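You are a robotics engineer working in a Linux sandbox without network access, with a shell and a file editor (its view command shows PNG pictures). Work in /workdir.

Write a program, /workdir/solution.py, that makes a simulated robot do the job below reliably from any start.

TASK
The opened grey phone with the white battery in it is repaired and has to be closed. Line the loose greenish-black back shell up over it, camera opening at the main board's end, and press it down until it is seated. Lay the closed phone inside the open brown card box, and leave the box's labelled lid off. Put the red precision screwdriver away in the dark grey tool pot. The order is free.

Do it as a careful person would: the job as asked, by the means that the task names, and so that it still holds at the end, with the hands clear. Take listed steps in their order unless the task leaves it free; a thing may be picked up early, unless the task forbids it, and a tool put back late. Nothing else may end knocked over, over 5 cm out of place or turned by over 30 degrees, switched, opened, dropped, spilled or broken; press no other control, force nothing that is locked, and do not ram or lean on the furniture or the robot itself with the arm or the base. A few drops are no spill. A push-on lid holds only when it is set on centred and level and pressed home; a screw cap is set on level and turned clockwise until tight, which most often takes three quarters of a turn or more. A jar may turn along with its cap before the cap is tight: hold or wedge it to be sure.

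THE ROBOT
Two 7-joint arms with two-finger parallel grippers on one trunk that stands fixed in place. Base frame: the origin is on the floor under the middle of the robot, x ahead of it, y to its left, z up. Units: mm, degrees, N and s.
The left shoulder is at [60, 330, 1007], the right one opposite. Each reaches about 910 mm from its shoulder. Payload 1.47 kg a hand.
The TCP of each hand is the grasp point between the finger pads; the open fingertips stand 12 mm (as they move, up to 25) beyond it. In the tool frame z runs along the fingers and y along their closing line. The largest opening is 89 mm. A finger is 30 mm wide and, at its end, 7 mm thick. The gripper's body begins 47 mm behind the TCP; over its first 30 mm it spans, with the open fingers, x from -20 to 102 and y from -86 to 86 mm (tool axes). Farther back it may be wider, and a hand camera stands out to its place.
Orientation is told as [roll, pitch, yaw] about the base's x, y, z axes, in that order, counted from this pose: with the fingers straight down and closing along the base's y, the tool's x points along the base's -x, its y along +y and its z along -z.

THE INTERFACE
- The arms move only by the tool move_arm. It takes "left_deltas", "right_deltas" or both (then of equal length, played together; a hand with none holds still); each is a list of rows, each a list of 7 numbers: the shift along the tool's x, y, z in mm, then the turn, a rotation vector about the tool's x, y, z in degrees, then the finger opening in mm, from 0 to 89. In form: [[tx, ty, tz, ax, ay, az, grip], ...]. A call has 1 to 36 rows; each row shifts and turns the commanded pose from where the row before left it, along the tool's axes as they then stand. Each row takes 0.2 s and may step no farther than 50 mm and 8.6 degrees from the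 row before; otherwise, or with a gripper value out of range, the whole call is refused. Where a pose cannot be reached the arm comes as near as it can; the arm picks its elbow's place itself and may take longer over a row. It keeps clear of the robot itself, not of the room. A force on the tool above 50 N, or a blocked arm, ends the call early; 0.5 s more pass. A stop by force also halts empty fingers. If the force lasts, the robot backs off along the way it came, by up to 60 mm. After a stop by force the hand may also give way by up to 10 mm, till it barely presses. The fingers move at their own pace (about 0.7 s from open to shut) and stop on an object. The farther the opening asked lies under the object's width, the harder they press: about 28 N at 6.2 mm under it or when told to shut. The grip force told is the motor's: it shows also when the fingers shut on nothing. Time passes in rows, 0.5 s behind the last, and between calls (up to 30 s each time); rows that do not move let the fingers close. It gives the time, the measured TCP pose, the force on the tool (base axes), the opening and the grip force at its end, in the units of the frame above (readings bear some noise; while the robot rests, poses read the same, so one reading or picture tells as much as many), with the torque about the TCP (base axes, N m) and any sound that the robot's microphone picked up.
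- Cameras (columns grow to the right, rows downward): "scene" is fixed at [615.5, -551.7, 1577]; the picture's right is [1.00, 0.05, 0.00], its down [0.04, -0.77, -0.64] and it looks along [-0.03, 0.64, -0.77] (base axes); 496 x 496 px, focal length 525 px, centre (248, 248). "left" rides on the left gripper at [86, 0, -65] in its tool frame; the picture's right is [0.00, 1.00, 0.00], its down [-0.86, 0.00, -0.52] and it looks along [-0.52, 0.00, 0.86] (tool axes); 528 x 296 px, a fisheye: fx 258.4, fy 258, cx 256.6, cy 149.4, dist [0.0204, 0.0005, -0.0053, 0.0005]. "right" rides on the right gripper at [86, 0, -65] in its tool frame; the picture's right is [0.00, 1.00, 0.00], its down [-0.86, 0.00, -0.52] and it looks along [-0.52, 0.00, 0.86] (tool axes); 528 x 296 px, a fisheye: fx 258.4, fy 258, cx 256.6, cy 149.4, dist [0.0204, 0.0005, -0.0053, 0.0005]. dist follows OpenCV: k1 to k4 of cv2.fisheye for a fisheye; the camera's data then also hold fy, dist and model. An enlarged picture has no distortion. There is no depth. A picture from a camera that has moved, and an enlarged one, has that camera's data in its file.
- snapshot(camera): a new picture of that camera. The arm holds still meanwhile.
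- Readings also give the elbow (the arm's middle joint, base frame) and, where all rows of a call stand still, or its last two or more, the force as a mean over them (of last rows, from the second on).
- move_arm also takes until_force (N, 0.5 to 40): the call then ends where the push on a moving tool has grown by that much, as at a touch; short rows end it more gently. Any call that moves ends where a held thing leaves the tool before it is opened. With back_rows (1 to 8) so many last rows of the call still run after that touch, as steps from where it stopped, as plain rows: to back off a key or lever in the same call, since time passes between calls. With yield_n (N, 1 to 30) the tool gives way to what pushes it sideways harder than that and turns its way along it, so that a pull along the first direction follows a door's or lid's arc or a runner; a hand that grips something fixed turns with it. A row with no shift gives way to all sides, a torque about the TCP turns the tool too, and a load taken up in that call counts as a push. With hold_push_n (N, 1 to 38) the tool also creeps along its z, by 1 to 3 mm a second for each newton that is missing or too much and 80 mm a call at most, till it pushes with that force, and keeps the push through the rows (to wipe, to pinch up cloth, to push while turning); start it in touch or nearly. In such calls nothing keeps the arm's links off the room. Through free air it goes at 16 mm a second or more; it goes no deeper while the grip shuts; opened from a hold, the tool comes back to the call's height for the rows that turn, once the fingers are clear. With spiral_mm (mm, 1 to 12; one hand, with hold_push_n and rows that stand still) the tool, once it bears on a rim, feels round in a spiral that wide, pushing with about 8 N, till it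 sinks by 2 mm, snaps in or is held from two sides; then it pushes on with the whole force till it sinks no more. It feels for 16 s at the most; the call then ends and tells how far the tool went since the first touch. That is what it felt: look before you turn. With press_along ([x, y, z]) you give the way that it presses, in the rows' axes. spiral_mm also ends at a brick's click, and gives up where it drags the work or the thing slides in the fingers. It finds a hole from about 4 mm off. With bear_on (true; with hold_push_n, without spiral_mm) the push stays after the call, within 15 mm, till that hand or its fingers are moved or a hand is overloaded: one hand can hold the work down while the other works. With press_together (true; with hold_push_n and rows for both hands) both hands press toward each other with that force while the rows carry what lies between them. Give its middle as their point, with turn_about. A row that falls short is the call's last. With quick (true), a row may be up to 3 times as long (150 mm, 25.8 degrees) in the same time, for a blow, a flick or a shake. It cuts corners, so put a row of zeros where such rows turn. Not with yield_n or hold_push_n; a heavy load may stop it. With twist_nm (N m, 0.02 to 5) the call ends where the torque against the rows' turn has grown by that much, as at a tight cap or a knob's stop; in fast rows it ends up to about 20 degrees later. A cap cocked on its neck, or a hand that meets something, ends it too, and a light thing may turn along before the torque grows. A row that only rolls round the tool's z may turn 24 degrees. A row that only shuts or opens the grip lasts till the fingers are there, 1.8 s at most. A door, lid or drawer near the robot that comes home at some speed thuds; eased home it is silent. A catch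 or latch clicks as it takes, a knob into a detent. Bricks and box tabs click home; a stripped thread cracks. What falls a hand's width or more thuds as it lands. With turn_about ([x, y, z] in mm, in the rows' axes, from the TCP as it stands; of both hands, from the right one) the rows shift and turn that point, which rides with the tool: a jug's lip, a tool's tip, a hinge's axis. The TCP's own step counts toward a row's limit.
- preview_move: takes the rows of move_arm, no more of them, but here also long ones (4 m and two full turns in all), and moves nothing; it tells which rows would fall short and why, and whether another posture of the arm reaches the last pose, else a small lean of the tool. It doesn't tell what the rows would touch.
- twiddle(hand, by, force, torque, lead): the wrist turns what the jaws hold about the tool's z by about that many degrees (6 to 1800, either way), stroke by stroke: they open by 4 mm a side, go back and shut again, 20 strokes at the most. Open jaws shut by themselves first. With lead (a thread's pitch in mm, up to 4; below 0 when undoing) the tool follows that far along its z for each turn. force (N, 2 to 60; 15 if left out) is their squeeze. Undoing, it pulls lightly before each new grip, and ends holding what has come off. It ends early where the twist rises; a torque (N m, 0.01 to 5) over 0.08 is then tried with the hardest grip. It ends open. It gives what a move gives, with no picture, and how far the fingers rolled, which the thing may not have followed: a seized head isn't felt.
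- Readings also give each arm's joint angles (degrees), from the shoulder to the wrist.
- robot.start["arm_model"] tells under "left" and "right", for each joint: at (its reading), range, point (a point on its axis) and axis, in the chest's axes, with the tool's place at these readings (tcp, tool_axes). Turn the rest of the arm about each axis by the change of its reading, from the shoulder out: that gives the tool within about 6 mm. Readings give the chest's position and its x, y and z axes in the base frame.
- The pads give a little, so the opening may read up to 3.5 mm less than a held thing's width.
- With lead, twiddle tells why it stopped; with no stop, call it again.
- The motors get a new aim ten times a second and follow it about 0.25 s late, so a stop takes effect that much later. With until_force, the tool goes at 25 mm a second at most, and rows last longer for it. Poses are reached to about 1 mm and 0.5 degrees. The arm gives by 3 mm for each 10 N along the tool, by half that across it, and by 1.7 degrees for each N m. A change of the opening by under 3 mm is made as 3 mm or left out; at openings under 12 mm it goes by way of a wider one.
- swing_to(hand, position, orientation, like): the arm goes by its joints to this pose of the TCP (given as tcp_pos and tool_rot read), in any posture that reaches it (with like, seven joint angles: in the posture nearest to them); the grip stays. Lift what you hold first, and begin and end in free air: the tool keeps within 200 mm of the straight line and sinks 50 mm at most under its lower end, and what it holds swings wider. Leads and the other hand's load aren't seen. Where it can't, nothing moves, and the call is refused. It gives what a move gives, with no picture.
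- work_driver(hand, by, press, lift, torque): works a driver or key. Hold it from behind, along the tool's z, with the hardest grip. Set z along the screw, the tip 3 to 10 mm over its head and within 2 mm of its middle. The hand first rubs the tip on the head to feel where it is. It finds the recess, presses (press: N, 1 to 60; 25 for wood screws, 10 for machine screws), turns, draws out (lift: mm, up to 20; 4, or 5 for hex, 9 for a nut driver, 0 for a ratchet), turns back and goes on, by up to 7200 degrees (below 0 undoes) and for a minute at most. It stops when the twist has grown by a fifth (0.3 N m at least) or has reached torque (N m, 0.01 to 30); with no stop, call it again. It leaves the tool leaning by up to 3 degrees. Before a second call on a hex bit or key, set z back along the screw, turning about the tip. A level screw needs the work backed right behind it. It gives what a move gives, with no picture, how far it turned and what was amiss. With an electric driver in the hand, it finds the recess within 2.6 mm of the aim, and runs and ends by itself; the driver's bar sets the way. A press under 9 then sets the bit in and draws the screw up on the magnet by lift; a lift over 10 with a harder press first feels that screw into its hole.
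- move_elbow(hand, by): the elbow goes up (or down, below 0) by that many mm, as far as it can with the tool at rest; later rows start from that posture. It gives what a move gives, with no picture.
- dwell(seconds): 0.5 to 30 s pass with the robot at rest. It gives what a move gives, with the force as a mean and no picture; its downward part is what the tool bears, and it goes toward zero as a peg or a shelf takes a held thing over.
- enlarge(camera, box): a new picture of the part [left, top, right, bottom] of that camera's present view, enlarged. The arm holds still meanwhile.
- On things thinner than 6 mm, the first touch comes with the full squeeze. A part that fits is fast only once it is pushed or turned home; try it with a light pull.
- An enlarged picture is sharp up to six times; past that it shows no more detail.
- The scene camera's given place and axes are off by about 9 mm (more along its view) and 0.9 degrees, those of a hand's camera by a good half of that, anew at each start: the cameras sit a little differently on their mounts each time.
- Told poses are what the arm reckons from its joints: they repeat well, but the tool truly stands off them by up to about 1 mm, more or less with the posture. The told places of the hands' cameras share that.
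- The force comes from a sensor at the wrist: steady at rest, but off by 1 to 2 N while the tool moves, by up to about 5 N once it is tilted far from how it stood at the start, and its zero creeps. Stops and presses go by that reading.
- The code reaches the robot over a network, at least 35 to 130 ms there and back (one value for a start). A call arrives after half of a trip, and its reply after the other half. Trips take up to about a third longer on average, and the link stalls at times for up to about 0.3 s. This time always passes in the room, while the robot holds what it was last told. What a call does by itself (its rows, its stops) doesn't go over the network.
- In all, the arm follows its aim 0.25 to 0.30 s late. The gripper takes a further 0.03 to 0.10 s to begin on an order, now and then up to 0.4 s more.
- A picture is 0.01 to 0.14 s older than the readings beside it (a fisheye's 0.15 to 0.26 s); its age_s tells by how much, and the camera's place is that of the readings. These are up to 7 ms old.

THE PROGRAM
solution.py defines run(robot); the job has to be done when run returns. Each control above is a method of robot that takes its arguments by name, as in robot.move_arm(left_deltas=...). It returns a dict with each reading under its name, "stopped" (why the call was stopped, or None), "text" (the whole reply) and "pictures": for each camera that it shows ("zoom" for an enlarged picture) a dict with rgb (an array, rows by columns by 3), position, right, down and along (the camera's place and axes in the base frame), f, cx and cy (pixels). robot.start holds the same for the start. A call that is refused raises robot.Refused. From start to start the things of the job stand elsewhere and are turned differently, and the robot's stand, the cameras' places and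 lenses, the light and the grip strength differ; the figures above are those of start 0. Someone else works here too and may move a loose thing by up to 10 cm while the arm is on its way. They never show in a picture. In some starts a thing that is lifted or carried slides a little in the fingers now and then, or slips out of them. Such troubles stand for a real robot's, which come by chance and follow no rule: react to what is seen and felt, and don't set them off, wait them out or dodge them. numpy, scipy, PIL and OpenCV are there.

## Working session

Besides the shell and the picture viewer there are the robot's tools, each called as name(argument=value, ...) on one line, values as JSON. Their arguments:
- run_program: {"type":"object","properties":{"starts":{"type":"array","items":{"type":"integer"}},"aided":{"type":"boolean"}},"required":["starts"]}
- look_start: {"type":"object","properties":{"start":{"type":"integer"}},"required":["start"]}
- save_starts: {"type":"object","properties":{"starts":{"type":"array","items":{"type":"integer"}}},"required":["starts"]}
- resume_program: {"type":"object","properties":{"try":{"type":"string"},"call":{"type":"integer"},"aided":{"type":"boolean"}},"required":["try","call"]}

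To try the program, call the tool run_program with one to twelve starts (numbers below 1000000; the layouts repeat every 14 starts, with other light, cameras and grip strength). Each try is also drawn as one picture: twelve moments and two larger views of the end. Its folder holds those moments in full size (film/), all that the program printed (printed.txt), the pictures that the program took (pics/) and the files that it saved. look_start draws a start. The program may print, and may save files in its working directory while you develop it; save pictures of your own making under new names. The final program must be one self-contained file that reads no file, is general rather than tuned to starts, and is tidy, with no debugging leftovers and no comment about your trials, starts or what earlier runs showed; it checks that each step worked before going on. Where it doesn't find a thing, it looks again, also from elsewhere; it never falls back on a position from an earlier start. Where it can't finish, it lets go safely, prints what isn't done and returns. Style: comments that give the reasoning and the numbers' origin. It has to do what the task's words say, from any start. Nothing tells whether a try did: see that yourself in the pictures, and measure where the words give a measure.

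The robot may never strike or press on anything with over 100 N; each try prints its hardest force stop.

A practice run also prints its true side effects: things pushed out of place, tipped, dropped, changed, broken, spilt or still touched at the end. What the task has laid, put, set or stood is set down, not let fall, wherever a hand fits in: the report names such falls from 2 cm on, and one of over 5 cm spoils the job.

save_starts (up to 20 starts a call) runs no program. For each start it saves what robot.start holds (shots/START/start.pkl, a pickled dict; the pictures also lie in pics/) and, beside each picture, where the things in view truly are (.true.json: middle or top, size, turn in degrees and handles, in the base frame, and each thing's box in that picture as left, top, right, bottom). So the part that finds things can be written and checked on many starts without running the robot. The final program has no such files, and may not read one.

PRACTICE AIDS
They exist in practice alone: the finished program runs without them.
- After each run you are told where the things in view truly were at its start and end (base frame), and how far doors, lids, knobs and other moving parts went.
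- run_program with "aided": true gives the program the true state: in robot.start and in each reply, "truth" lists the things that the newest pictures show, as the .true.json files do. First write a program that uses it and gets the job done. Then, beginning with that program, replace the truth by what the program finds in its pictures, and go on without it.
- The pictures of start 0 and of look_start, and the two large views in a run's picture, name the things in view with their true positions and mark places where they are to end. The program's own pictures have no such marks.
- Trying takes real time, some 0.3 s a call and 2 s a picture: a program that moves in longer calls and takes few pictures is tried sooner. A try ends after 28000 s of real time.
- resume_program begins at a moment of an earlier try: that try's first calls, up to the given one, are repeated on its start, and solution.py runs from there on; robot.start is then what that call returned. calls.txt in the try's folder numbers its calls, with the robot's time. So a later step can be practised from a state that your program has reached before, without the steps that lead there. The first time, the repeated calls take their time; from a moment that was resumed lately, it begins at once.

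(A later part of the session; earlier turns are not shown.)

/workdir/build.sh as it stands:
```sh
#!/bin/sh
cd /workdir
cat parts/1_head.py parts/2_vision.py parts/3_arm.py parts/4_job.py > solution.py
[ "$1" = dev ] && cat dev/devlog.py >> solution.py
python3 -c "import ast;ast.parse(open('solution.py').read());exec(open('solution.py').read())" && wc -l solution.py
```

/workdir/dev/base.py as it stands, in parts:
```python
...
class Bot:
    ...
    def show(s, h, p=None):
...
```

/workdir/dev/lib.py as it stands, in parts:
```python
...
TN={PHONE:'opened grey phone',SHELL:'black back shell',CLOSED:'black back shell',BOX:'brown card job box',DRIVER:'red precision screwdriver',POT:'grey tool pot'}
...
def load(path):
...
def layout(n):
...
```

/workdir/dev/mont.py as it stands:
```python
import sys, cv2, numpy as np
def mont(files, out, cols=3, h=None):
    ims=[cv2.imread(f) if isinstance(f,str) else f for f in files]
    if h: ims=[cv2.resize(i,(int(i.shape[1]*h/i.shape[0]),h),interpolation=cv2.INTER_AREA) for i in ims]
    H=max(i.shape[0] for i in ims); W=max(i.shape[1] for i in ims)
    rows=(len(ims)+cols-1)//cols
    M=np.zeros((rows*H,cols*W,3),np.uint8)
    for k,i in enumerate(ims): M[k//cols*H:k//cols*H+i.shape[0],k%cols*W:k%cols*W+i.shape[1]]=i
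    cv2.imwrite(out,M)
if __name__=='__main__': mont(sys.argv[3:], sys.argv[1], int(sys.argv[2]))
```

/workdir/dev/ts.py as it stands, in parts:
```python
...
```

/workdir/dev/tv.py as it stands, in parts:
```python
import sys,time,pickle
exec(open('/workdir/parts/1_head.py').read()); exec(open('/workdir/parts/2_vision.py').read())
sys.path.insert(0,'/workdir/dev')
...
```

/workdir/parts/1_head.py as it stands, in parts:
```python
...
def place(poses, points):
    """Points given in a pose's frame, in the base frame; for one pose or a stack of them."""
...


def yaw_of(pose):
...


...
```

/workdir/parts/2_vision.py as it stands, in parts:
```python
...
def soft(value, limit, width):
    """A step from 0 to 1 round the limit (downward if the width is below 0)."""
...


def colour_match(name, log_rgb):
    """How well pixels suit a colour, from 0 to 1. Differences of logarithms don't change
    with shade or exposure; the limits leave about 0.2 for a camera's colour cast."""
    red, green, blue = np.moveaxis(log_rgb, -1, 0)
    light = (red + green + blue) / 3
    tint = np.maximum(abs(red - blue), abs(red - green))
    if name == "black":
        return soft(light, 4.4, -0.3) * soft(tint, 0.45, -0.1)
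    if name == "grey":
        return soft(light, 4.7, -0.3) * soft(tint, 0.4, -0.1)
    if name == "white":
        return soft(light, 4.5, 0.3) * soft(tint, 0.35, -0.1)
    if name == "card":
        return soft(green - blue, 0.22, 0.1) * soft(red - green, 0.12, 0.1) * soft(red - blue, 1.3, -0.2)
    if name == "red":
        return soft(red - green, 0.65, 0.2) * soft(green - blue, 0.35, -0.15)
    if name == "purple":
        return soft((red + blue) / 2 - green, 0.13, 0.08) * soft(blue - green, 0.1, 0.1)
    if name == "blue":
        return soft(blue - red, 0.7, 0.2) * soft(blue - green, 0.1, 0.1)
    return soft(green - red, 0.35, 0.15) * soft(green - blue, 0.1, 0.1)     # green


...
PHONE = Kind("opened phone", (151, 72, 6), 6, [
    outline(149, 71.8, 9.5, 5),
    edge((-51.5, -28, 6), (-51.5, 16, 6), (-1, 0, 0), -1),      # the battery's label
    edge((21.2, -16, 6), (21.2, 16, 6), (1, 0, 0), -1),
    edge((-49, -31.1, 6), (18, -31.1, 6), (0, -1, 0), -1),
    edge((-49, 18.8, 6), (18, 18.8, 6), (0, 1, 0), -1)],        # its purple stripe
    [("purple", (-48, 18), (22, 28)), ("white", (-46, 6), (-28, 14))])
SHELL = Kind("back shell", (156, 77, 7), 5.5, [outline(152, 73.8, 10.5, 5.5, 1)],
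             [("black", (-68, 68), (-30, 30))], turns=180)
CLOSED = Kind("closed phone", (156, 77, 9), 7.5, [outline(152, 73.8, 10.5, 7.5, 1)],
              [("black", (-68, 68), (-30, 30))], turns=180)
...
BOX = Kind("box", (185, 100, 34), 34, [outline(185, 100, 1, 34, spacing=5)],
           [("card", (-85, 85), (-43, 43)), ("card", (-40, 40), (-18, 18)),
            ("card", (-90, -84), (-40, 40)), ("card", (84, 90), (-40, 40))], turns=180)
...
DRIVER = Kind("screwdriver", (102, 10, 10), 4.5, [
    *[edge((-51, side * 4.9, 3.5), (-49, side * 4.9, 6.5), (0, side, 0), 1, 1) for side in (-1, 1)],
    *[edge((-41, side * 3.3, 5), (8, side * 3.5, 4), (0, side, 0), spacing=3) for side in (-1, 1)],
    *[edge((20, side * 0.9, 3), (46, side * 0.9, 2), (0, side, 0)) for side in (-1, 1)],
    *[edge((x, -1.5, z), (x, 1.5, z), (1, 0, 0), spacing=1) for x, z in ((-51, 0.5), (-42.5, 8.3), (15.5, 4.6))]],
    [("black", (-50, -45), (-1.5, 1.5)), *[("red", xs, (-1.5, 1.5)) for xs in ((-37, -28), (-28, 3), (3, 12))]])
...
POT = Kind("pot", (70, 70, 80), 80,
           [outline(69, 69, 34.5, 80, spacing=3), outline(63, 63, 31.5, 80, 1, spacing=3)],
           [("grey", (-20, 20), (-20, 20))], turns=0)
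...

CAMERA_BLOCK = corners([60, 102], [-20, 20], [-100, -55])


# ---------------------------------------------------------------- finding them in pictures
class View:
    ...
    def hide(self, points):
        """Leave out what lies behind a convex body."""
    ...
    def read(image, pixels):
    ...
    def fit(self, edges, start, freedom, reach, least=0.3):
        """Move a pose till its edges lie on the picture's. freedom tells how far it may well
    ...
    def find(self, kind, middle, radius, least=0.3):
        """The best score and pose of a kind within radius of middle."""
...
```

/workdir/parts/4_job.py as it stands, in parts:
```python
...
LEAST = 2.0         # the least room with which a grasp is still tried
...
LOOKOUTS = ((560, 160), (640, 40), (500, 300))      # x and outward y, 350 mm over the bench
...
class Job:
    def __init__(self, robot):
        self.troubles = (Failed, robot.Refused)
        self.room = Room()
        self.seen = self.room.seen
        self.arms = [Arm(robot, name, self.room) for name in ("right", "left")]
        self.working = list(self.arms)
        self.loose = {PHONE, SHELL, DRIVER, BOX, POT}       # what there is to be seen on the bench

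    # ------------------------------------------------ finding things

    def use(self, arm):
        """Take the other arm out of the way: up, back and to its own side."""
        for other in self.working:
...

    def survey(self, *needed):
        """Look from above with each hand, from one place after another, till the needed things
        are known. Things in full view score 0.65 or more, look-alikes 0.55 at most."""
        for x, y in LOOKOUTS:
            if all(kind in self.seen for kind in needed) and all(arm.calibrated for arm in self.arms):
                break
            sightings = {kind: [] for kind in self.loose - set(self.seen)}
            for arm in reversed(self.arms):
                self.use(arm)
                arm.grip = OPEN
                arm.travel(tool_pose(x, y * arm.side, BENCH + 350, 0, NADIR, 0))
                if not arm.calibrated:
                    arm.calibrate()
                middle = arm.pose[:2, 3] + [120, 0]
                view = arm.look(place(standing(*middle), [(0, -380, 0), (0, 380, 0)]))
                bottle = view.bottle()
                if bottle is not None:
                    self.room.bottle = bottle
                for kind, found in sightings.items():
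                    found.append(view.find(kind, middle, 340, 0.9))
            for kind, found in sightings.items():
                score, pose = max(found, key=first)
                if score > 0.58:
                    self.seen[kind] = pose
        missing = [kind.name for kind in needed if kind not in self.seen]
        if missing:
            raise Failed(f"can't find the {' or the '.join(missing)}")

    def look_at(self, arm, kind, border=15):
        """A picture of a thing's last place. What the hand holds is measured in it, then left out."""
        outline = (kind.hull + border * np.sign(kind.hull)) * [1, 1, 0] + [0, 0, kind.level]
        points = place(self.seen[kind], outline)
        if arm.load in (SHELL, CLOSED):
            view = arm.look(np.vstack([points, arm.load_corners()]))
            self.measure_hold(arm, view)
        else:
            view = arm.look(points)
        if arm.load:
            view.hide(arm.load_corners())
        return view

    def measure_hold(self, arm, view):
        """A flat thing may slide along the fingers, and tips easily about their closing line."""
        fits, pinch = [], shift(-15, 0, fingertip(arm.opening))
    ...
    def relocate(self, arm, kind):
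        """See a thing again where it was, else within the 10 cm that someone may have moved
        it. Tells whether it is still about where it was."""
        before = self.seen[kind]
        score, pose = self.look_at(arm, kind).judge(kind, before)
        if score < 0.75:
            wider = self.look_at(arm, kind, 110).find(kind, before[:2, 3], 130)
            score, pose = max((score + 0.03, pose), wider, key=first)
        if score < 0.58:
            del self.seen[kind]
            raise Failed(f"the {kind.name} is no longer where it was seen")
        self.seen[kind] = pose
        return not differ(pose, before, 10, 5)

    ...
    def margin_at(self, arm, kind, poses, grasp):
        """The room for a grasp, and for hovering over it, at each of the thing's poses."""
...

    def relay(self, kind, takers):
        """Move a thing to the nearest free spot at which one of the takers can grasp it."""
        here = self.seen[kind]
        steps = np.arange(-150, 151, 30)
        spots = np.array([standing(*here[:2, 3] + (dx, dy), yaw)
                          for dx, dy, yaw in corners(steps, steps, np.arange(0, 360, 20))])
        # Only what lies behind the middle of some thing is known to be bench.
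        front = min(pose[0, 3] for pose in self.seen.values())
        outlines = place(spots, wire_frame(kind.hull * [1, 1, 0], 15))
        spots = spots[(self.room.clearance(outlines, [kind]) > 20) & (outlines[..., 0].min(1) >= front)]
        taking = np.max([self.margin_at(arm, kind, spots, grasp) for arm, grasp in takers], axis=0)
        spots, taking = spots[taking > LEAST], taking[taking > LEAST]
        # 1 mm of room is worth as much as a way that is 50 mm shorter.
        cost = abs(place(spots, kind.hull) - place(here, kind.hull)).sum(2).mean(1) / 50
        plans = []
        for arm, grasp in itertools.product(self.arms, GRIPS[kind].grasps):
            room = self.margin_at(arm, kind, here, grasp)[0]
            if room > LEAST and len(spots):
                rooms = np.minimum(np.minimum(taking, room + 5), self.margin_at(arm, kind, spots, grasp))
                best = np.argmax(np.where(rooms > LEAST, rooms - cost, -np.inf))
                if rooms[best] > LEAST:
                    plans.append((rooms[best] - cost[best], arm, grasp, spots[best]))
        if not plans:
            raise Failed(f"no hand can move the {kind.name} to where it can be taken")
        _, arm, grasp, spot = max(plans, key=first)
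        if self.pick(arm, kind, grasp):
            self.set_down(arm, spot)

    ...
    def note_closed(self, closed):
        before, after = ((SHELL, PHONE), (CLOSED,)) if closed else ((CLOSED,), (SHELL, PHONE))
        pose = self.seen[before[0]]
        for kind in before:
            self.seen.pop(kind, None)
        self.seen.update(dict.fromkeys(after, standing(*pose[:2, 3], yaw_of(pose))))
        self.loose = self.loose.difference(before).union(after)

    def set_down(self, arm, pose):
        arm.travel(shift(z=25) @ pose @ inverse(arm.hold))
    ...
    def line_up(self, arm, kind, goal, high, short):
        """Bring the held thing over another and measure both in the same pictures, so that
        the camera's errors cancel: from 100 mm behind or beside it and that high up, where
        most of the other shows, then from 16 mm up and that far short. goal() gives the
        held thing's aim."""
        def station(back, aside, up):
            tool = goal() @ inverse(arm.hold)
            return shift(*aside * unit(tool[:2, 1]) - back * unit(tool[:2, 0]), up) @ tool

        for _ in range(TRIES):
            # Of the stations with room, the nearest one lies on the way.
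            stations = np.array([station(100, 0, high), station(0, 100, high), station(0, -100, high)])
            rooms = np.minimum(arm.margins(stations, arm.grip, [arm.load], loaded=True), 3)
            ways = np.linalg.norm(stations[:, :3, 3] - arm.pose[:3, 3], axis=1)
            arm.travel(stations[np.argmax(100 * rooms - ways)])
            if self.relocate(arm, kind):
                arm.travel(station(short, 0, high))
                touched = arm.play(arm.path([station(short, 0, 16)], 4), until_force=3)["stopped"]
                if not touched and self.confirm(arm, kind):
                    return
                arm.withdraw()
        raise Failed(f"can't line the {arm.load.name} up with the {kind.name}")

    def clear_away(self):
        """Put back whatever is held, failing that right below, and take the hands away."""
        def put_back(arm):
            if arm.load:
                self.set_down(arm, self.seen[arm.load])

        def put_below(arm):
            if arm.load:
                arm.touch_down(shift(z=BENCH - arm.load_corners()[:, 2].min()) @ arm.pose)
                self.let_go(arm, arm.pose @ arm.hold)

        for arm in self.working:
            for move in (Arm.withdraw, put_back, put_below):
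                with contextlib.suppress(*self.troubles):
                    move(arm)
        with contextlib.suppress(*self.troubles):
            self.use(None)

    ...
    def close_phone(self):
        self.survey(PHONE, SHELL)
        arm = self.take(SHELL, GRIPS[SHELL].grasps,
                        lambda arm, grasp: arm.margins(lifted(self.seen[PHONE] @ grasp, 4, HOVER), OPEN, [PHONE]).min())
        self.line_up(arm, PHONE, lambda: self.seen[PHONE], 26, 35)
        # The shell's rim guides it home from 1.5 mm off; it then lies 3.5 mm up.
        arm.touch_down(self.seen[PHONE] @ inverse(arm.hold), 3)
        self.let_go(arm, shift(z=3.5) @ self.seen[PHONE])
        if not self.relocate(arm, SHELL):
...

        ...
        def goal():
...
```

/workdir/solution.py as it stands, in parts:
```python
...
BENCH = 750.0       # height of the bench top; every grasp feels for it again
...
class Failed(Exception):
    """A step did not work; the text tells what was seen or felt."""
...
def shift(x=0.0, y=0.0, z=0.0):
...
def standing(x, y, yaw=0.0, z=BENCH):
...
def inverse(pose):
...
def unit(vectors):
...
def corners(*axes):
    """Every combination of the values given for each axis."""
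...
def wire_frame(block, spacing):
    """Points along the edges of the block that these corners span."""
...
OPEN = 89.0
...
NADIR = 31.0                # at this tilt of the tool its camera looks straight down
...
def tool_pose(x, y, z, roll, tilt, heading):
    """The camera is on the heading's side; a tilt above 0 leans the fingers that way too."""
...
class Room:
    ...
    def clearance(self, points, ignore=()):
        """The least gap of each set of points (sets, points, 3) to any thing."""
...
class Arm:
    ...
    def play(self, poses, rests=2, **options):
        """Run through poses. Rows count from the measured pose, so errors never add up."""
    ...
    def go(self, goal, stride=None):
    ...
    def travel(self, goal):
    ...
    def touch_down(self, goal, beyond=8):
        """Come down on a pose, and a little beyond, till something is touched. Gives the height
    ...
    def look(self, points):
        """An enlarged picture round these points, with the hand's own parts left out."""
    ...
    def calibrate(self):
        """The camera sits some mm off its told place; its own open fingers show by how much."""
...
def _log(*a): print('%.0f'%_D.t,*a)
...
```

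```bash
cd /workdir && grep -h "snap" runs/01[78]_start*/log.txt | cut -c1-130
```

```text
88   #41 r at [ 771.9 -124.6  785.9   -0.    12.9   16.1] F [-1.75 -0.53 16.22] w 0.0  snap
90   #43 r at [814.9 -29.9 786.7   0.1  33.5  21.4] F [-0.54 -0.78 16.7 ] w 0.0  snap
90   #45 r at [818.1 -76.2 788.1  -0.2  29.7  18.5] F [ 0.07 -0.4  21.11] w 0.0  snap
89   #41 r at [771.1 -75.5 786.1  -0.   16.8  19.3] F [-2.06  0.22 15.99] w 0.0  snap
92   #42 r at [772.5 -77.2 786.2  -0.3  17.   19.7] F [-0.76 -0.55 17.08] w 0.0  snap
85   #40 r at [ 774.6 -126.2  785.3   -0.3   12.8   16.1] F [-1.81 -2.13 15.45] w 0.0  snap
88   #42 r at [771.8 -75.9 785.3   0.3  17.   19.4] F [-1.48 -0.1  18.48] w 0.0  snap
92   #46 r at [816.  -80.  786.4  -0.2  29.7  18.3] F [ 0.59  0.42 23.09] w 0.0  snap
90   #42 r at [771.2 -76.3 783.8  -0.1  17.   19.9] F [-2.64 -1.19 18.09] w 0.0  snap
89   #40 r at [727.5 -73.7 784.8  -0.2   8.8  21. ] F [-1.29 -1.43 15.63] w 0.0  snap
88   #41 r at [772.3 -76.7 786.2  -0.3  16.7  19.7] F [-2.55 -0.2  16.54] w 0.0  snap
94   #44 r at [ 774.5 -126.9  785.8   -0.    13.    15.8] F [-1.72 -0.9  22.64] w 0.0  snap
102   #45 r at [771.3 -76.  785.8  -0.1  17.1  19.6] F [-1.59 -0.64 22.21] w 0.0  snap
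100   #46 r at [ 775.4 -124.8  785.6   -0.    13.    15.8] F [-2.77 -1.31 23.89] w 0.0  snap
96   #44 r at [816.5 -27.  787.   -0.1  33.2  21.7] F [-2.05 -0.99 18.36] w 0.0  snap
94   #44 r at [815.9 -78.1 787.5   0.3  29.5  18.6] F [-0.98  0.66 17.74] w 0.0  snap
96   #43 r at [772.5 -74.7 786.3  -0.1  17.   19.8] F [-0.86 -1.22 16.79] w 0.0  snap
101   #47 r at [ 773.1 -122.8  785.5    0.2   13.3   16. ] F [-1.67 -0.47 25.43] w 0.0  snap
98   #46 r at [772.8 -74.9 786.6  -0.2  17.1  19.7] F [-3.41 -1.28 21.89] w 0.0  snap
170   #92 r at [772.4 -73.7 786.6  -0.2  17.2  20.1] F [-1.5  -0.42 23.59] w 0.0  snap
108   #49 r at [ 774.9 -124.9  787.2    0.1   13.2   16. ] F [-1.08 -0.3  18.66] w 0.0  snap
94   #45 r at [816.1 -77.3 786.8  -0.1  29.4  18.4] F [-1.45 -1.66 19.55] w 0.0  snap
123   #59 r at [772.  -74.5 786.1  -0.1  17.   19.8] F [-2.14 -0.52 17.18] w 0.0  snap
```

```bash
cd /workdir && sed -n '/PICK back/,/ judge opened/p' runs/018_start36/log.txt | cut -c1-170 | head -12; for s in runs/01[78]_start*; do echo -n "${s:5} "; grep -A2 -m1 "fit opened phone" $s/log.txt | awk 'NR==2{printf "%s ", substr($0,index($0,"off"),60)} NR==3{print substr($0,index($0,"T["))}'; done; python3 dev/mont.py viz/a.jpg 3 runs/018_start36/v0[79].jpg runs/018_start36/v1[06].jpg runs/018_start34/v09.jpg runs/018_start34/v10.jpg
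```

```text
31 PICK back shell right
31  #8 travel r [ 637. -218.  817.   -0.   31.    0.] n 8 m 15 top 1066
46  v5 judge back shell 0.86 c0.73 ring 0.52/0.00 (640.4 -220.1 749.6 y-0.0)  T[640, -220, 754] y-90.0 t0 z[750.0, 757.0]
54   #13 touch off [ 0.6 -0.3 -2.   0.2  0.1  0. ] z 769.9 stopped
55  v6 fit back shell 0.96 (641.4 -220.6 748.5 y0.1)  T[640, -220, 754] y-90.0 t0 z[750.0, 757.0]
57   #16 grip 76.7 tips z 751.0 Fz 1.6
59  v7 hold 0.93 d [ 0.5  0.  -1.7] [ 0.8 -0.2 -0.1] (641.8 -219.8 773.7 y0.1)  T[640, -219, 779] y-90.0 t0 z[775.0, 782.0]
61   weight 0.22
61 picked True
61  #19 travel r [ 765. -181.  801.   -1.   31.    0.] n 6 m 14 top 801
63  v8 hold 0.95 d [ 0.1 -0.1  0.4] [0.5 0.3 0.1] (769.7 -182.9 777.8 y-0.3)  T[768, -182, 782] y-91.0 t0 z[779.0, 786.0]
63  v8 judge opened phone 0.89 c0.66 (765.6 -80.0 752.0 y-0.2)  T[765, -79, 753] y-90.0 t0 z[750.0, 756.0]
017_start14 off [-0.4  0.7  4.   0.  -0.3 -0.1] z 776.8 stopped T[764, -128, 757] y-90.0 t0 z[754.0, 760.0]
017_start15 off [ 0.7  0.1  1.4  0.1  0.1 -0.3] z 779.7 stopped T[815, -29, 757] y-90.0 t0 z[754.0, 760.0]
017_start16 off [ 0.2  0.3  5.9 -0.3  0.  -0.2] z 778.5 stopped T[816, -75, 757] y-89.0 t0 z[754.0, 760.0]
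017_start19 off [ 0.5 -0.2  5.  -0.  -0.1  0.2] z 775.7 stopped T[765, -78, 757] y-90.0 t0 z[754.0, 760.0]
017_start20 off [-0.4  0.   1.5 -0.1  0.2  0.3] z 776.0 stopped T[764, -78, 757] y-89.0 t0 z[754.0, 760.0]
017_start21 off [ 0.2  0.1  2.7  0.2 -0.  -0.2] z 775.4 stopped T[765, -128, 757] y-90.0 t0 z[754.0, 760.0]
017_start22 off [-0.4  0.3  2.3 -0.4 -0.   0.3] z 775.5 stopped T[764, -78, 757] y-90.0 t0 z[754.0, 760.0]
017_start23 off [-0.1  0.4  3.2  0.   0.   0.4] z 775.0 stopped T[815, -79, 757] y-90.0 t0 z[754.0, 760.0]
017_start24 off [ 0.5  0.   2.1  0.2 -0.2  0.2] z 773.8 stopped T[765, -79, 757] y-90.0 t0 z[754.0, 760.0]
017_start26 off [ 0.9  0.5  2.6 -0.  -0.1 -0.1] z 775.9 stopped T[716, -78, 757] y-90.0 t0 z[754.0, 760.0]
017_start3 off [ 0.7  0.3  3.   0.1 -0.1  0. ] z 778.5 stopped T[765, -79, 757] y-90.0 t0 z[754.0, 760.0]
017_start4 off [ 0.4  0.2  2.9 -0.  -0.1  0.1] z 775.8 stopped T[765, -128, 757] y-90.0 t0 z[754.0, 760.0]
018_start27 off [ 0.5  0.1  1.8  0.1  0.3 -0. ] z 775.5 stopped T[765, -78, 757] y-90.0 t0 z[754.0, 760.0]
018_start28 off [ 0.9 -0.1  3.4  0.4 -0.2  0.1] z 776.1 stopped T[766, -128, 757] y-90.0 t0 z[754.0, 760.0]
018_start29 off [-0.5  0.3  3.1 -0.3 -0.1  0.1] z 776.8 stopped T[814, -27, 757] y-91.0 t0 z[754.0, 760.0]
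018_start30 off [ 0.2 -0.4  2.6 -0.  -0.   0.1] z 776.5 stopped T[814, -78, 757] y-90.0 t0 z[754.0, 760.0]
018_start31 off [ 0.7  0.6  1.5  0.3  0.2 -0. ] z 775.7 stopped T[765, -78, 757] y-90.0 t0 z[754.0, 760.0]
018_start32 off [ 0.4  0.1  3.9 -0.1 -0.1  0.1] z 778.3 stopped T[764, -126, 757] y-91.0 t0 z[754.0, 760.0]
018_start33 off [ 0.2  0.2  2.  -0.3 -0.   0.2] z 777.6 stopped T[764, -79, 757] y-90.0 t0 z[754.0, 760.0]
018_start34 off [ 0.4  0.1  3.7 -0.3  0.   0.1] z 777.0 stopped T[766, -78, 757] y-91.0 t2 z[751.0, 763.0]
018_start35 off [ 0.3 -0.1  1.9  0.1  0.2 -0.1] z 778.1 stopped T[765, -128, 757] y-90.0 t0 z[754.0, 760.0]
018_start36 off [-0.8  0.5  3.3  0.4  0.2 -0. ] z 778.7 stopped T[763, -77, 759] y-90.0 t5 z[750.0, 769.0]
018_start37 off [-0.  -0.4  3.6 -0.3 -0.1  0.2] z 777.0 stopped T[814, -78, 757] y-90.0 t0 z[754.0, 760.0]
018_start38 off [ 0.3 -0.   1.2  0.1 -0.1 -0.2] z 776.7 stopped T[763, -78, 757] y-90.0 t0 z[754.0, 760.0]
```

View /workdir/viz/a.jpg

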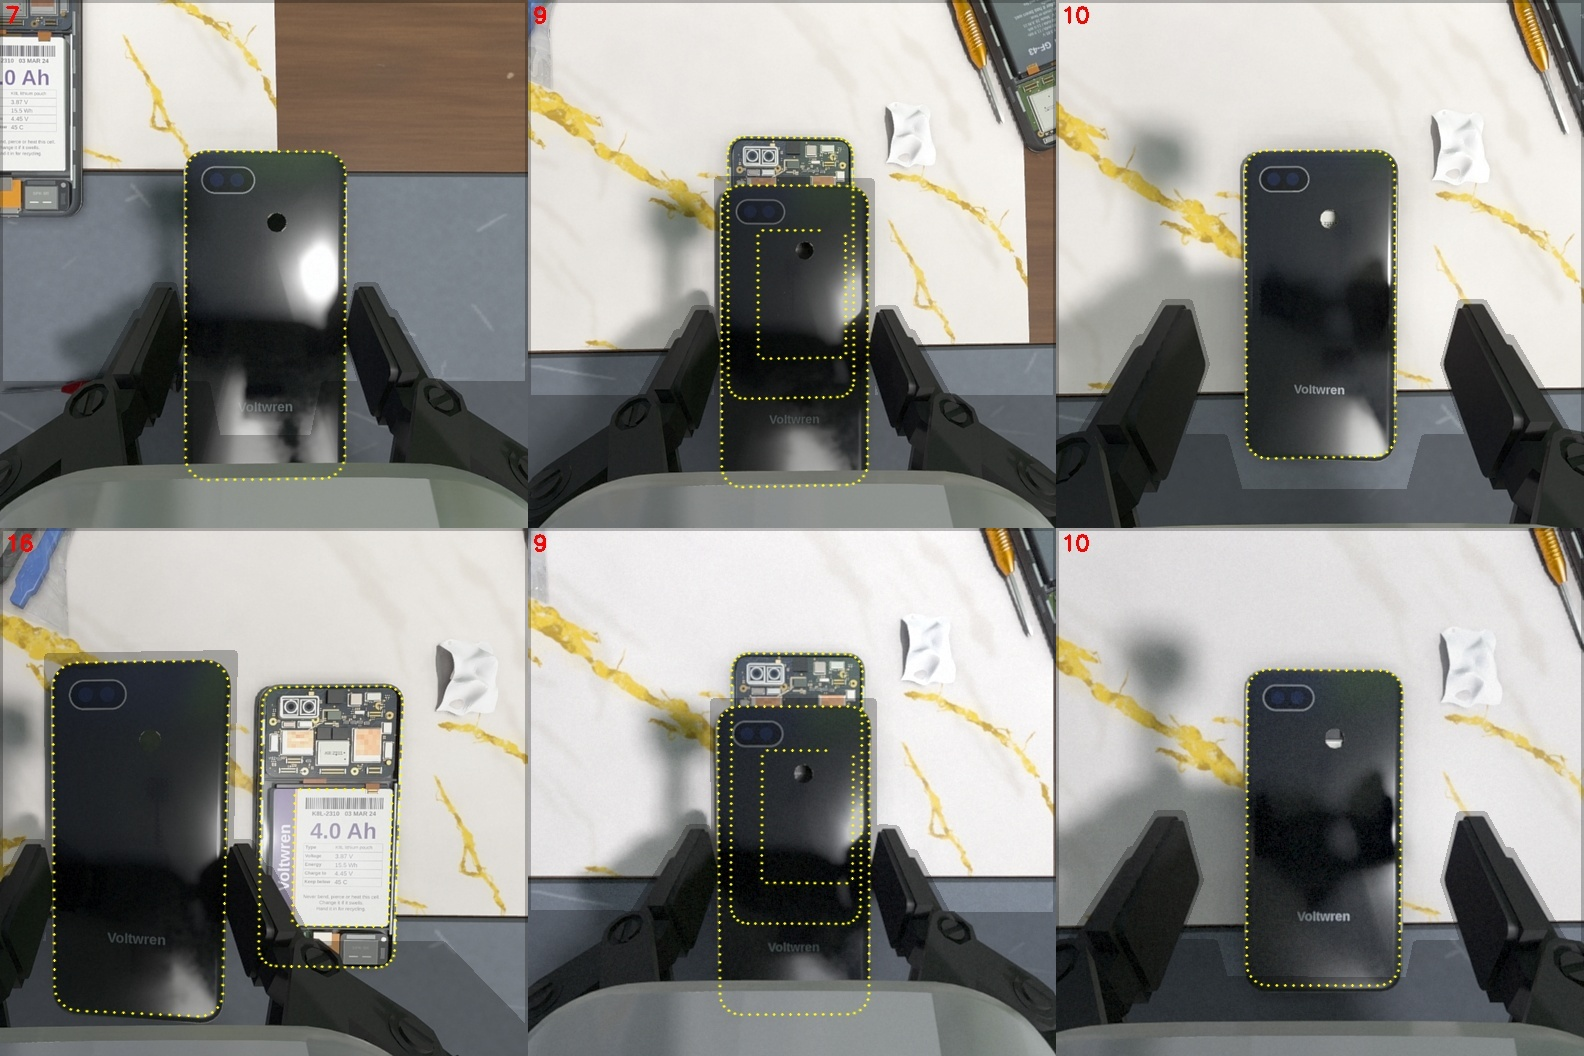

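```bash
cd /workdir/dev && cat > tl.py <<'E'
from lib import *
rows=[]
for dd in sorted(glob.glob('/workdir/runs/01[78]_start*')):
    L=open(dd+'/log.txt').read()
    n6=int(re.search(r'v(\d+) fit back shell',L).group(1)); n9=int(re.search(r'v(\d+) fit opened phone',L).group(1))
    d6,v6=load(dd+'/v%02d.pkl'%n6); s6=v6.fit(SHELL.edges,d6['seen']['back shell'],(3,2,2,0,0,1),3,.15)[1]
    d,v=load(dd+'/v%02d.pkl'%n9); T=d['truth']
    sup,sh=v.fit(SHELL.edges,d['tool']@d['hold'],(6,2,4,2,8,2),4); v.hide(place(sh,SHELL.hull))
    ts,tp=T[TN[SHELL]],T[TN[PHONE]]
    es=place(sh,[(0,0,3.5)])[0]-ts['centre']; far=d['seen']['opened phone']; out=[]
    for mode in range(4):
        g=far.copy(); fr=(3,2,2,0,0,1)
        if mode==1: g[2,3]=s6[2,3]; fr=(3,2,0,0,0,1)
        if mode==2: g[2,3]=750; fr=(3,2,0,0,0,1)
        if mode==3: g[2,3]=s6[2,3]; fr=(3,2,0,0,0,0)
        s,p=v.fit(PHONE.edges,g,fr,3,.15); out+=list(p[:2,3]-tp['centre'][:2]-es[:2])
    rows.append(out); print(dd[-11:],np.round(out,1),'z shell %.1f far %.1f esz %.1f yaw %.1f/%.1f'%(s6[2,3]-750,far[2,3]-750,es[2],yaw_of(far),yaw_of(p)))
rows=np.array(rows)
for a in (rows[:12],rows[12:]): print('mean',a.mean(0),'sd',np.round(a.std(0),2).tolist())
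E
OMP_NUM_THREADS=1 python3 tl.py
```

```text
017_start14 [-1.2  0.4 -1.6  0.5 -2.1  0.4 -1.6  0.4] z shell -0.7 far -1.0 esz -1.5 yaw 1.3/1.3
017_start15 [-0.7  0.1  0.6  0.5 -0.7  0.1  0.6  0.7] z shell -2.2 far 0.2 esz -2.0 yaw -0.3/-0.3
017_start16 [ 0.4  1.5  0.3  1.6 -0.4  1.5 -0.3  1.4] z shell -0.4 far -0.1 esz 0.6 yaw 0.6/0.6
017_start19 [-0.4  0.9 -1.2  0.4 -2.   0.4 -1.3  0.2] z shell -1.2 far -2.1 esz -1.2 yaw 0.2/0.2
017_start20 [-1.1  0.6 -1.5  0.5 -0.9  0.6 -1.5  0.2] z shell -2.2 far 0.4 esz -1.7 yaw 1.0/1.0
017_start21 [-0.4  0.2  0.4  0.5 -1.   0.2  0.4  0.5] z shell -2.1 far -0.8 esz -2.5 yaw -0.3/-0.3
017_start22 [-0.7  0.6  0.2  0.8 -1.5  0.7  0.2  0.8] z shell -3.2 far -1.3 esz -2.8 yaw 0.0/0.0
017_start23 [ 0.2 -0.5  0.3 -0.5 -0.9 -0.8  0.3 -0.4] z shell -2.4 far -2.0 esz -2.8 yaw -0.5/-0.5
017_start24 [-1.1 -0.2 -0.4 -0.1 -2.7 -0.7 -0.4 -0.1] z shell -4.2 far -2.3 esz -4.1 yaw -0.4/-0.4
017_start26 [ 0.4  0.7  0.9  0.7 -0.4  0.7  0.9  0.7] z shell -2.4 far -1.1 esz -2.4 yaw 0.1/0.1
/017_start3 [-0.6  0.  -0.2  0.  -1.9 -0.3 -0.2  0. ] z shell -2.8 far -1.9 esz -2.6 yaw -0.2/-0.2
/017_start4 [ 0.2  0.4  0.7  0.4 -0.9  0.3  0.7  0.4] z shell -2.8 far -1.5 esz -2.6 yaw -0.2/-0.2
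018_start27 [-1.3  0.8 -0.9  1.6 -1.5  0.8 -0.   1.6] z shell -2.7 far 0.3 esz -2.2 yaw -0.0/-0.0
018_start28 [-0.2  1.1 -0.4  1.6 -1.6  1.3 -0.4  1.5] z shell -1.9 far -0.6 esz -1.3 yaw -0.4/-0.4
018_start29 [-0.3  1.6  0.6  1.6 -1.4  1.7  0.6  1.5] z shell -2.7 far -1.2 esz -2.4 yaw -0.2/-0.2
018_start30 [-1.2  1.2 -0.4  1.1 -1.8  1.2 -0.4  1.5] z shell -2.3 far -0.7 esz -1.9 yaw -0.4/-0.4
018_start31 [-0.8  0.5  0.5  0.8 -0.7  0.5  0.5  0.7] z shell -1.9 far 0.5 esz -1.7 yaw -0.4/-0.4
018_start32 [-2.   1.7 -1.4  2.3 -2.3  1.7 -1.4  2.6] z shell -1.7 far 1.1 esz -1.2 yaw -0.3/-0.3
018_start33 [-1.   0.7  0.6  1.  -0.4  0.9  0.7  1.4] z shell -2.0 far 1.4 esz -1.7 yaw 0.1/0.1
018_start34 [0.8 1.2 1.2 1.  0.1 0.7 1.3 0.8] z shell -2.0 far -1.6 esz -1.9 yaw 0.3/0.3
018_start35 [-0.9  0.1  0.3  0.1 -0.7  0.1  0.3  0.1] z shell -1.7 far 1.6 esz -1.7 yaw -0.5/-0.5
018_start36 [-1.5  1.7  0.2  1.8 -0.6  2.   0.2  2. ] z shell -1.5 far 2.0 esz -1.4 yaw -0.2/-0.2
018_start37 [-0.6  1.7  0.3  2.1 -0.8  1.7  0.3  2.2] z shell -1.9 far 0.6 esz -1.7 yaw -0.2/-0.2
018_start38 [-1.8  0.6 -1.9  0.4 -1.7  0.6 -1.9  0.4] z shell -2.4 far 0.4 esz -3.0 yaw 0.3/0.3
mean [-0.4  0.4 -0.1  0.4 -1.3  0.3 -0.2  0.4] sd [0.56, 0.51, 0.84, 0.5, 0.7, 0.61, 0.83, 0.45]
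mean [-0.9  1.1 -0.1  1.3 -1.1  1.1 -0.   1.4] sd [0.74, 0.53, 0.87, 0.63, 0.67, 0.57, 0.84, 0.69]
```

```bash
cd /workdir/dev && python3 - <<'E'
from lib import *
for dd in sorted(glob.glob('/workdir/runs/01[278]_start*')):
    n=int(dd.split('start')[1]); T=layout(n); L=open(dd+'/log.txt').read(); out=[]
    for k in (PHONE,SHELL,DRIVER,BOX,POT):
        m=re.search(r'judge %s .*T\[(-?\d+), (-?\d+)'%k.name,L)
        if m:
            e=np.hypot(*(np.array([int(m.group(1)),int(m.group(2))])-T[TN[k]]['centre'][:2]))
            if e>3: out.append((k.name,round(e)))
    if out: print(dd[-11:],out)
E
python3 - <<'E'
p='/workdir/parts/2_vision.py'; s=open(p).read()
s=s.replace('''[("purple", (-48, 18), (22, 28)), ("white", (-46, 6), (-28, 14))])''','''[("white", (-46, 6), (-28, 14))])''')
s=s.replace('''    if name == "purple":
        return soft((red + blue) / 2 - green, 0.13, 0.08) * soft(blue - green, 0.1, 0.1)
''','')
open(p,'w').write(s)
E
OMP_NUM_THREADS=1 python3 ts.py "opened phone,back shell" 017 018 | sed 's/  */ /g' | awk '{printf "%s ;", $0; if(NR%2==0) print ""}'
```

```text
018_start30 [('pot', 4)]
 017_start14 pho 0.93 she 0.41*464a | pho 0.90 she 0.63  ; 017_start15 pho 0.83 she 0.75 | pho 0.90 she 0.78  ;
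 017_start16 pho 0.71 she 0.34*462a | pho 0.91 she 0.86  ; 017_start19 pho 0.76* 8 she 0.44*427a | pho 0.90 she 0.88  ;
 017_start20 pho 0.93 she 0.33*434a | pho 0.90 she 0.76  ; 017_start21 pho 0.94 she 0.39*464a | pho 0.93 she 0.78  ;
 017_start22 pho 0.89 she 0.38*425a | pho 0.89 she 0.70  ; 017_start23 pho 0.78* 8 she 0.34*463a | pho 0.87 she 0.87  ;
 017_start24 pho 0.86* 7 she 0.35*422a | pho 0.88 she 0.71  ; 017_start26 pho 0.94 she 0.38*775a | pho 0.85 she 0.60  ;
 017_start3 pho 0.92 she 0.39*655a | pho 0.89 she 0.86  ; 017_start4 pho 0.94 she 0.45*456a | pho 0.92 she 0.73  ;
 018_start27 pho 0.71* 11 she 0.57*418a | pho 0.92 she 0.88  ; 018_start28 pho 0.94 she 0.37*469a | pho 0.91 she 0.77  ;
 018_start29 pho 0.91 she 0.83* 11 | pho 0.88 she 0.91  ; 018_start30 pho 0.84 she 0.41*463a | pho 0.87 she 0.69  ;
 018_start31 pho 0.83* 7 she 0.31*421a | pho 0.90 she 0.84  ; 018_start32 pho 0.93 she 0.40*463a | pho 0.91 she 0.78  ;
 018_start33 pho 0.94 she 0.30*428a | pho 0.88 she 0.85  ; 018_start34 pho 0.91 she 0.45*422a | pho 0.85 she 0.83  ;
 018_start35 pho 0.95 she 0.49*432a | pho 0.86 she 0.53  ; 018_start36 pho 0.89 she 0.46*700a | pho 0.87 she 0.75  ;
 018_start37 pho 0.73 she 0.28*695a | pho 0.92 she 0.92  ; 018_start38 pho 0.89 she 0.32*620a | pho 0.91 she 0.81  ;
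```

```bash
cd /workdir && cp -r parts parts_v2 && python3 - <<'E'
p='parts/4_job.py'; s=open(p).read()
def rep(a,b):
    global s
    assert s.count(a)==1,(s.count(a),a)
    s=s.replace(a,b)
rep('''        self.loose = {PHONE, SHELL, DRIVER, BOX, POT}       # what there is to be seen on the bench
''','''        self.loose = {PHONE, SHELL, DRIVER, BOX, POT}       # what there is to be seen on the bench
        self.sure = set()                                   # what was seen since the last trouble
        self.lookouts = itertools.cycle(LOOKOUTS)
        # A shell that didn't snap was laid amiss; so later aims are 1 mm off, each another way.
        self.aims = itertools.cycle([shift(), shift(y=-1), shift(x=1), shift(y=1), shift(x=-1)])
''')
a=s.index('    def survey('); b=s.index('    def look_at(')
s=s[:a]+'''    def survey(self, *needed):
        """Look from above with each hand, from one place after another, till the needed things
        show. Things in full view score 0.7 or more, look-alikes under 0.6. One that stays
        hidden, as the phone does under its shell, keeps the place where it was last seen."""
        for _ in LOOKOUTS:
            if self.sure.issuperset(needed) and all(arm.calibrated for arm in self.arms):
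                return
            x, y = next(self.lookouts)
            sightings = {kind: [] for kind in self.loose - self.sure}
            for arm in reversed(self.arms):
                self.use(arm)
                arm.grip = OPEN
                arm.travel(tool_pose(x, y * arm.side, BENCH + 350, 0, NADIR, 0))
                if not arm.calibrated:
                    arm.calibrate()
                middle = arm.pose[:2, 3] + [120, 0]
                view = arm.look(place(standing(*middle), [(0, -380, 0), (0, 380, 0)]))
                view.hide(PEDESTAL)
                bottle = view.bottle()
                if bottle is not None:
                    self.room.bottle = bottle
                for kind, found in sightings.items():
                    found.append(view.find(kind, middle, 340, 0.9))
            for kind, found in sightings.items():
                score, pose = max(found, key=first)
                if score > 0.62:
                    self.seen[kind] = pose
                    self.sure.add(kind)
        missing = [kind.name for kind in needed if kind not in self.seen]
        if missing:
            raise Failed(f"can't find the {' or the '.join(missing)}")

'''+s[b:]
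rep('''            del self.seen[kind]
            raise Failed(f"the {kind.name} is no longer''','''            raise Failed(f"the {kind.name} is no longer''')
a=s.index('    def relay('); b=s.index('        taking = np.max(')
s=s[:a]+'''    def free_spots(self, kind):
        """Free places for a thing near its last one, and the way to each (its corners' mean)."""
        here = self.seen[kind]
        steps = np.arange(-150, 151, 30)
        spots = np.array([standing(*here[:2, 3] + (dx, dy), yaw_of(here) + yaw)
                          for dx, dy, yaw in corners(steps, steps, np.arange(0, 360, 20))])
        # Only what lies behind the middle of some thing is known to be bench.
        front = min(pose[0, 3] for pose in self.seen.values())
        outlines = place(spots, wire_frame(kind.hull * [1, 1, 0], 15))
        spots = spots[(self.room.clearance(outlines, [kind]) > 20) & (outlines[..., 0].min(1) >= front)]
        return spots, abs(place(spots, kind.hull) - place(here, kind.hull)).sum(2).mean(1)

    def relay(self, kind, takers):
        """Move a thing to the nearest free spot at which one of the takers can grasp it."""
        here = self.seen[kind]
        spots, ways = self.free_spots(kind)
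'''+s[b:]
rep('''        spots, taking = spots[taking > LEAST], taking[taking > LEAST]
        # 1 mm of room is worth as much as a way that is 50 mm shorter.
        cost = abs(place(spots, kind.hull) - place(here, kind.hull)).sum(2).mean(1) / 50
''','''        # 1 mm of room is worth as much as a way that is 50 mm shorter.
        spots, taking, cost = (values[taking > LEAST] for values in (spots, taking, ways / 50))
''')
rep('''            # Of the stations with room, the nearest one lies on the way.
''','''            # Of the stations with room, the nearest lies on the way. The one behind is worth
            # 60 mm more: from the side, a thing's flank shows and makes it seem too wide.
''')
rep("station(0, 100, high), station(0, -100, high)","station(0, 120, high), station(0, -120, high)")
rep("from 100 mm behind or beside it and that high up","from behind or beside it and that high up")
rep("np.argmax(100 * rooms - ways)","np.argmax(100 * rooms - ways + [60, 0, 0])")
rep('''        self.loose = self.loose.difference(before).union(after)
''','''        self.loose = self.loose.difference(before).union(after)
        self.sure.update(after)
''')
rep('''            if arm.load:
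                self.set_down(arm, self.seen[arm.load])
''','''            if arm.load:
                spots, ways = self.free_spots(arm.load)
                rooms = self.margin_at(arm, arm.load, spots, inverse(arm.hold))
                if np.any(rooms > LEAST):
                    self.set_down(arm, spots[np.argmin(np.where(rooms > LEAST, ways, np.inf))])
''')
rep("Put back whatever is held, failing that right below, and take the hands away.","Put what is held on a free spot, failing that right below, and take the hands away.")
rep('''        with contextlib.suppress(*self.troubles):
            self.use(None)
''','''        with contextlib.suppress(*self.troubles):
            self.use(None)
        self.sure.clear()
''')
rep("arm.touch_down(self.seen[PHONE] @ inverse(arm.hold), 3)","arm.touch_down(self.seen[PHONE] @ next(self.aims) @ inverse(arm.hold), 3)")
open(p,'w').write(s)
p='parts/2_vision.py'; s=open(p).read()
rep('''CAMERA_BLOCK = corners([60, 102], [-20, 20], [-100, -55])
''','''CAMERA_BLOCK = corners([60, 102], [-20, 20], [-100, -55])
PEDESTAL = corners([-90, 90], [-90, 90], [0, 700])      # the robot's own black column (base frame)
''')
open(p,'w').write(s)
E
cat > dev/e9.py <<'E'

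# dev experiment: let the closed phone go over the rim at an offset, to see how it lands
DROPS={27:(0,25),28:(0,-45),29:(0,-65),31:(0,-85),32:(50,0),33:(120,0),35:(0,-35),38:(0,-55)}
class Done(BaseException): pass
def _lu(self,arm,kind,goal,high,short,orig=Job.line_up):
    if kind is not BOX: return orig(self,arm,kind,goal,high,short)
    import os,re
    back,aside=DROPS[min(DROPS,key=lambda n:np.hypot(*(np.array(BOXES[n])-self.seen[BOX][:2,3])))]
    orig(self,arm,kind,goal,high,short)
    tool=goal()@inverse(arm.hold)
    arm.go(shift(z=42)@tool,10); arm.go(shift(*aside*unit(tool[:2,1])-back*unit(tool[:2,0]),42)@tool,20)
    arm.grip=89; _log('DROP',back,aside)
    arm.play([],5)
BOXES={27:(484,141),28:(511,153),29:(671,194),31:(609,73),32:(514,94),33:(565,93),35:(555,185),38:(635,72)}
Job.line_up=_lu
def _ca(self,orig=Job.clear_away):
    orig(self)
    if any('DROP' in l for l in __import__('sys').stdout.getvalue().split('\n')):
        try: self.survey(CLOSED,BOX)
        except Failed as e: _log(e)
        raise SystemError('end of experiment')
Job.clear_away=_ca
E
./build.sh dev && cat dev/e9.py >> solution.py
```

```text
1273 solution.py
```

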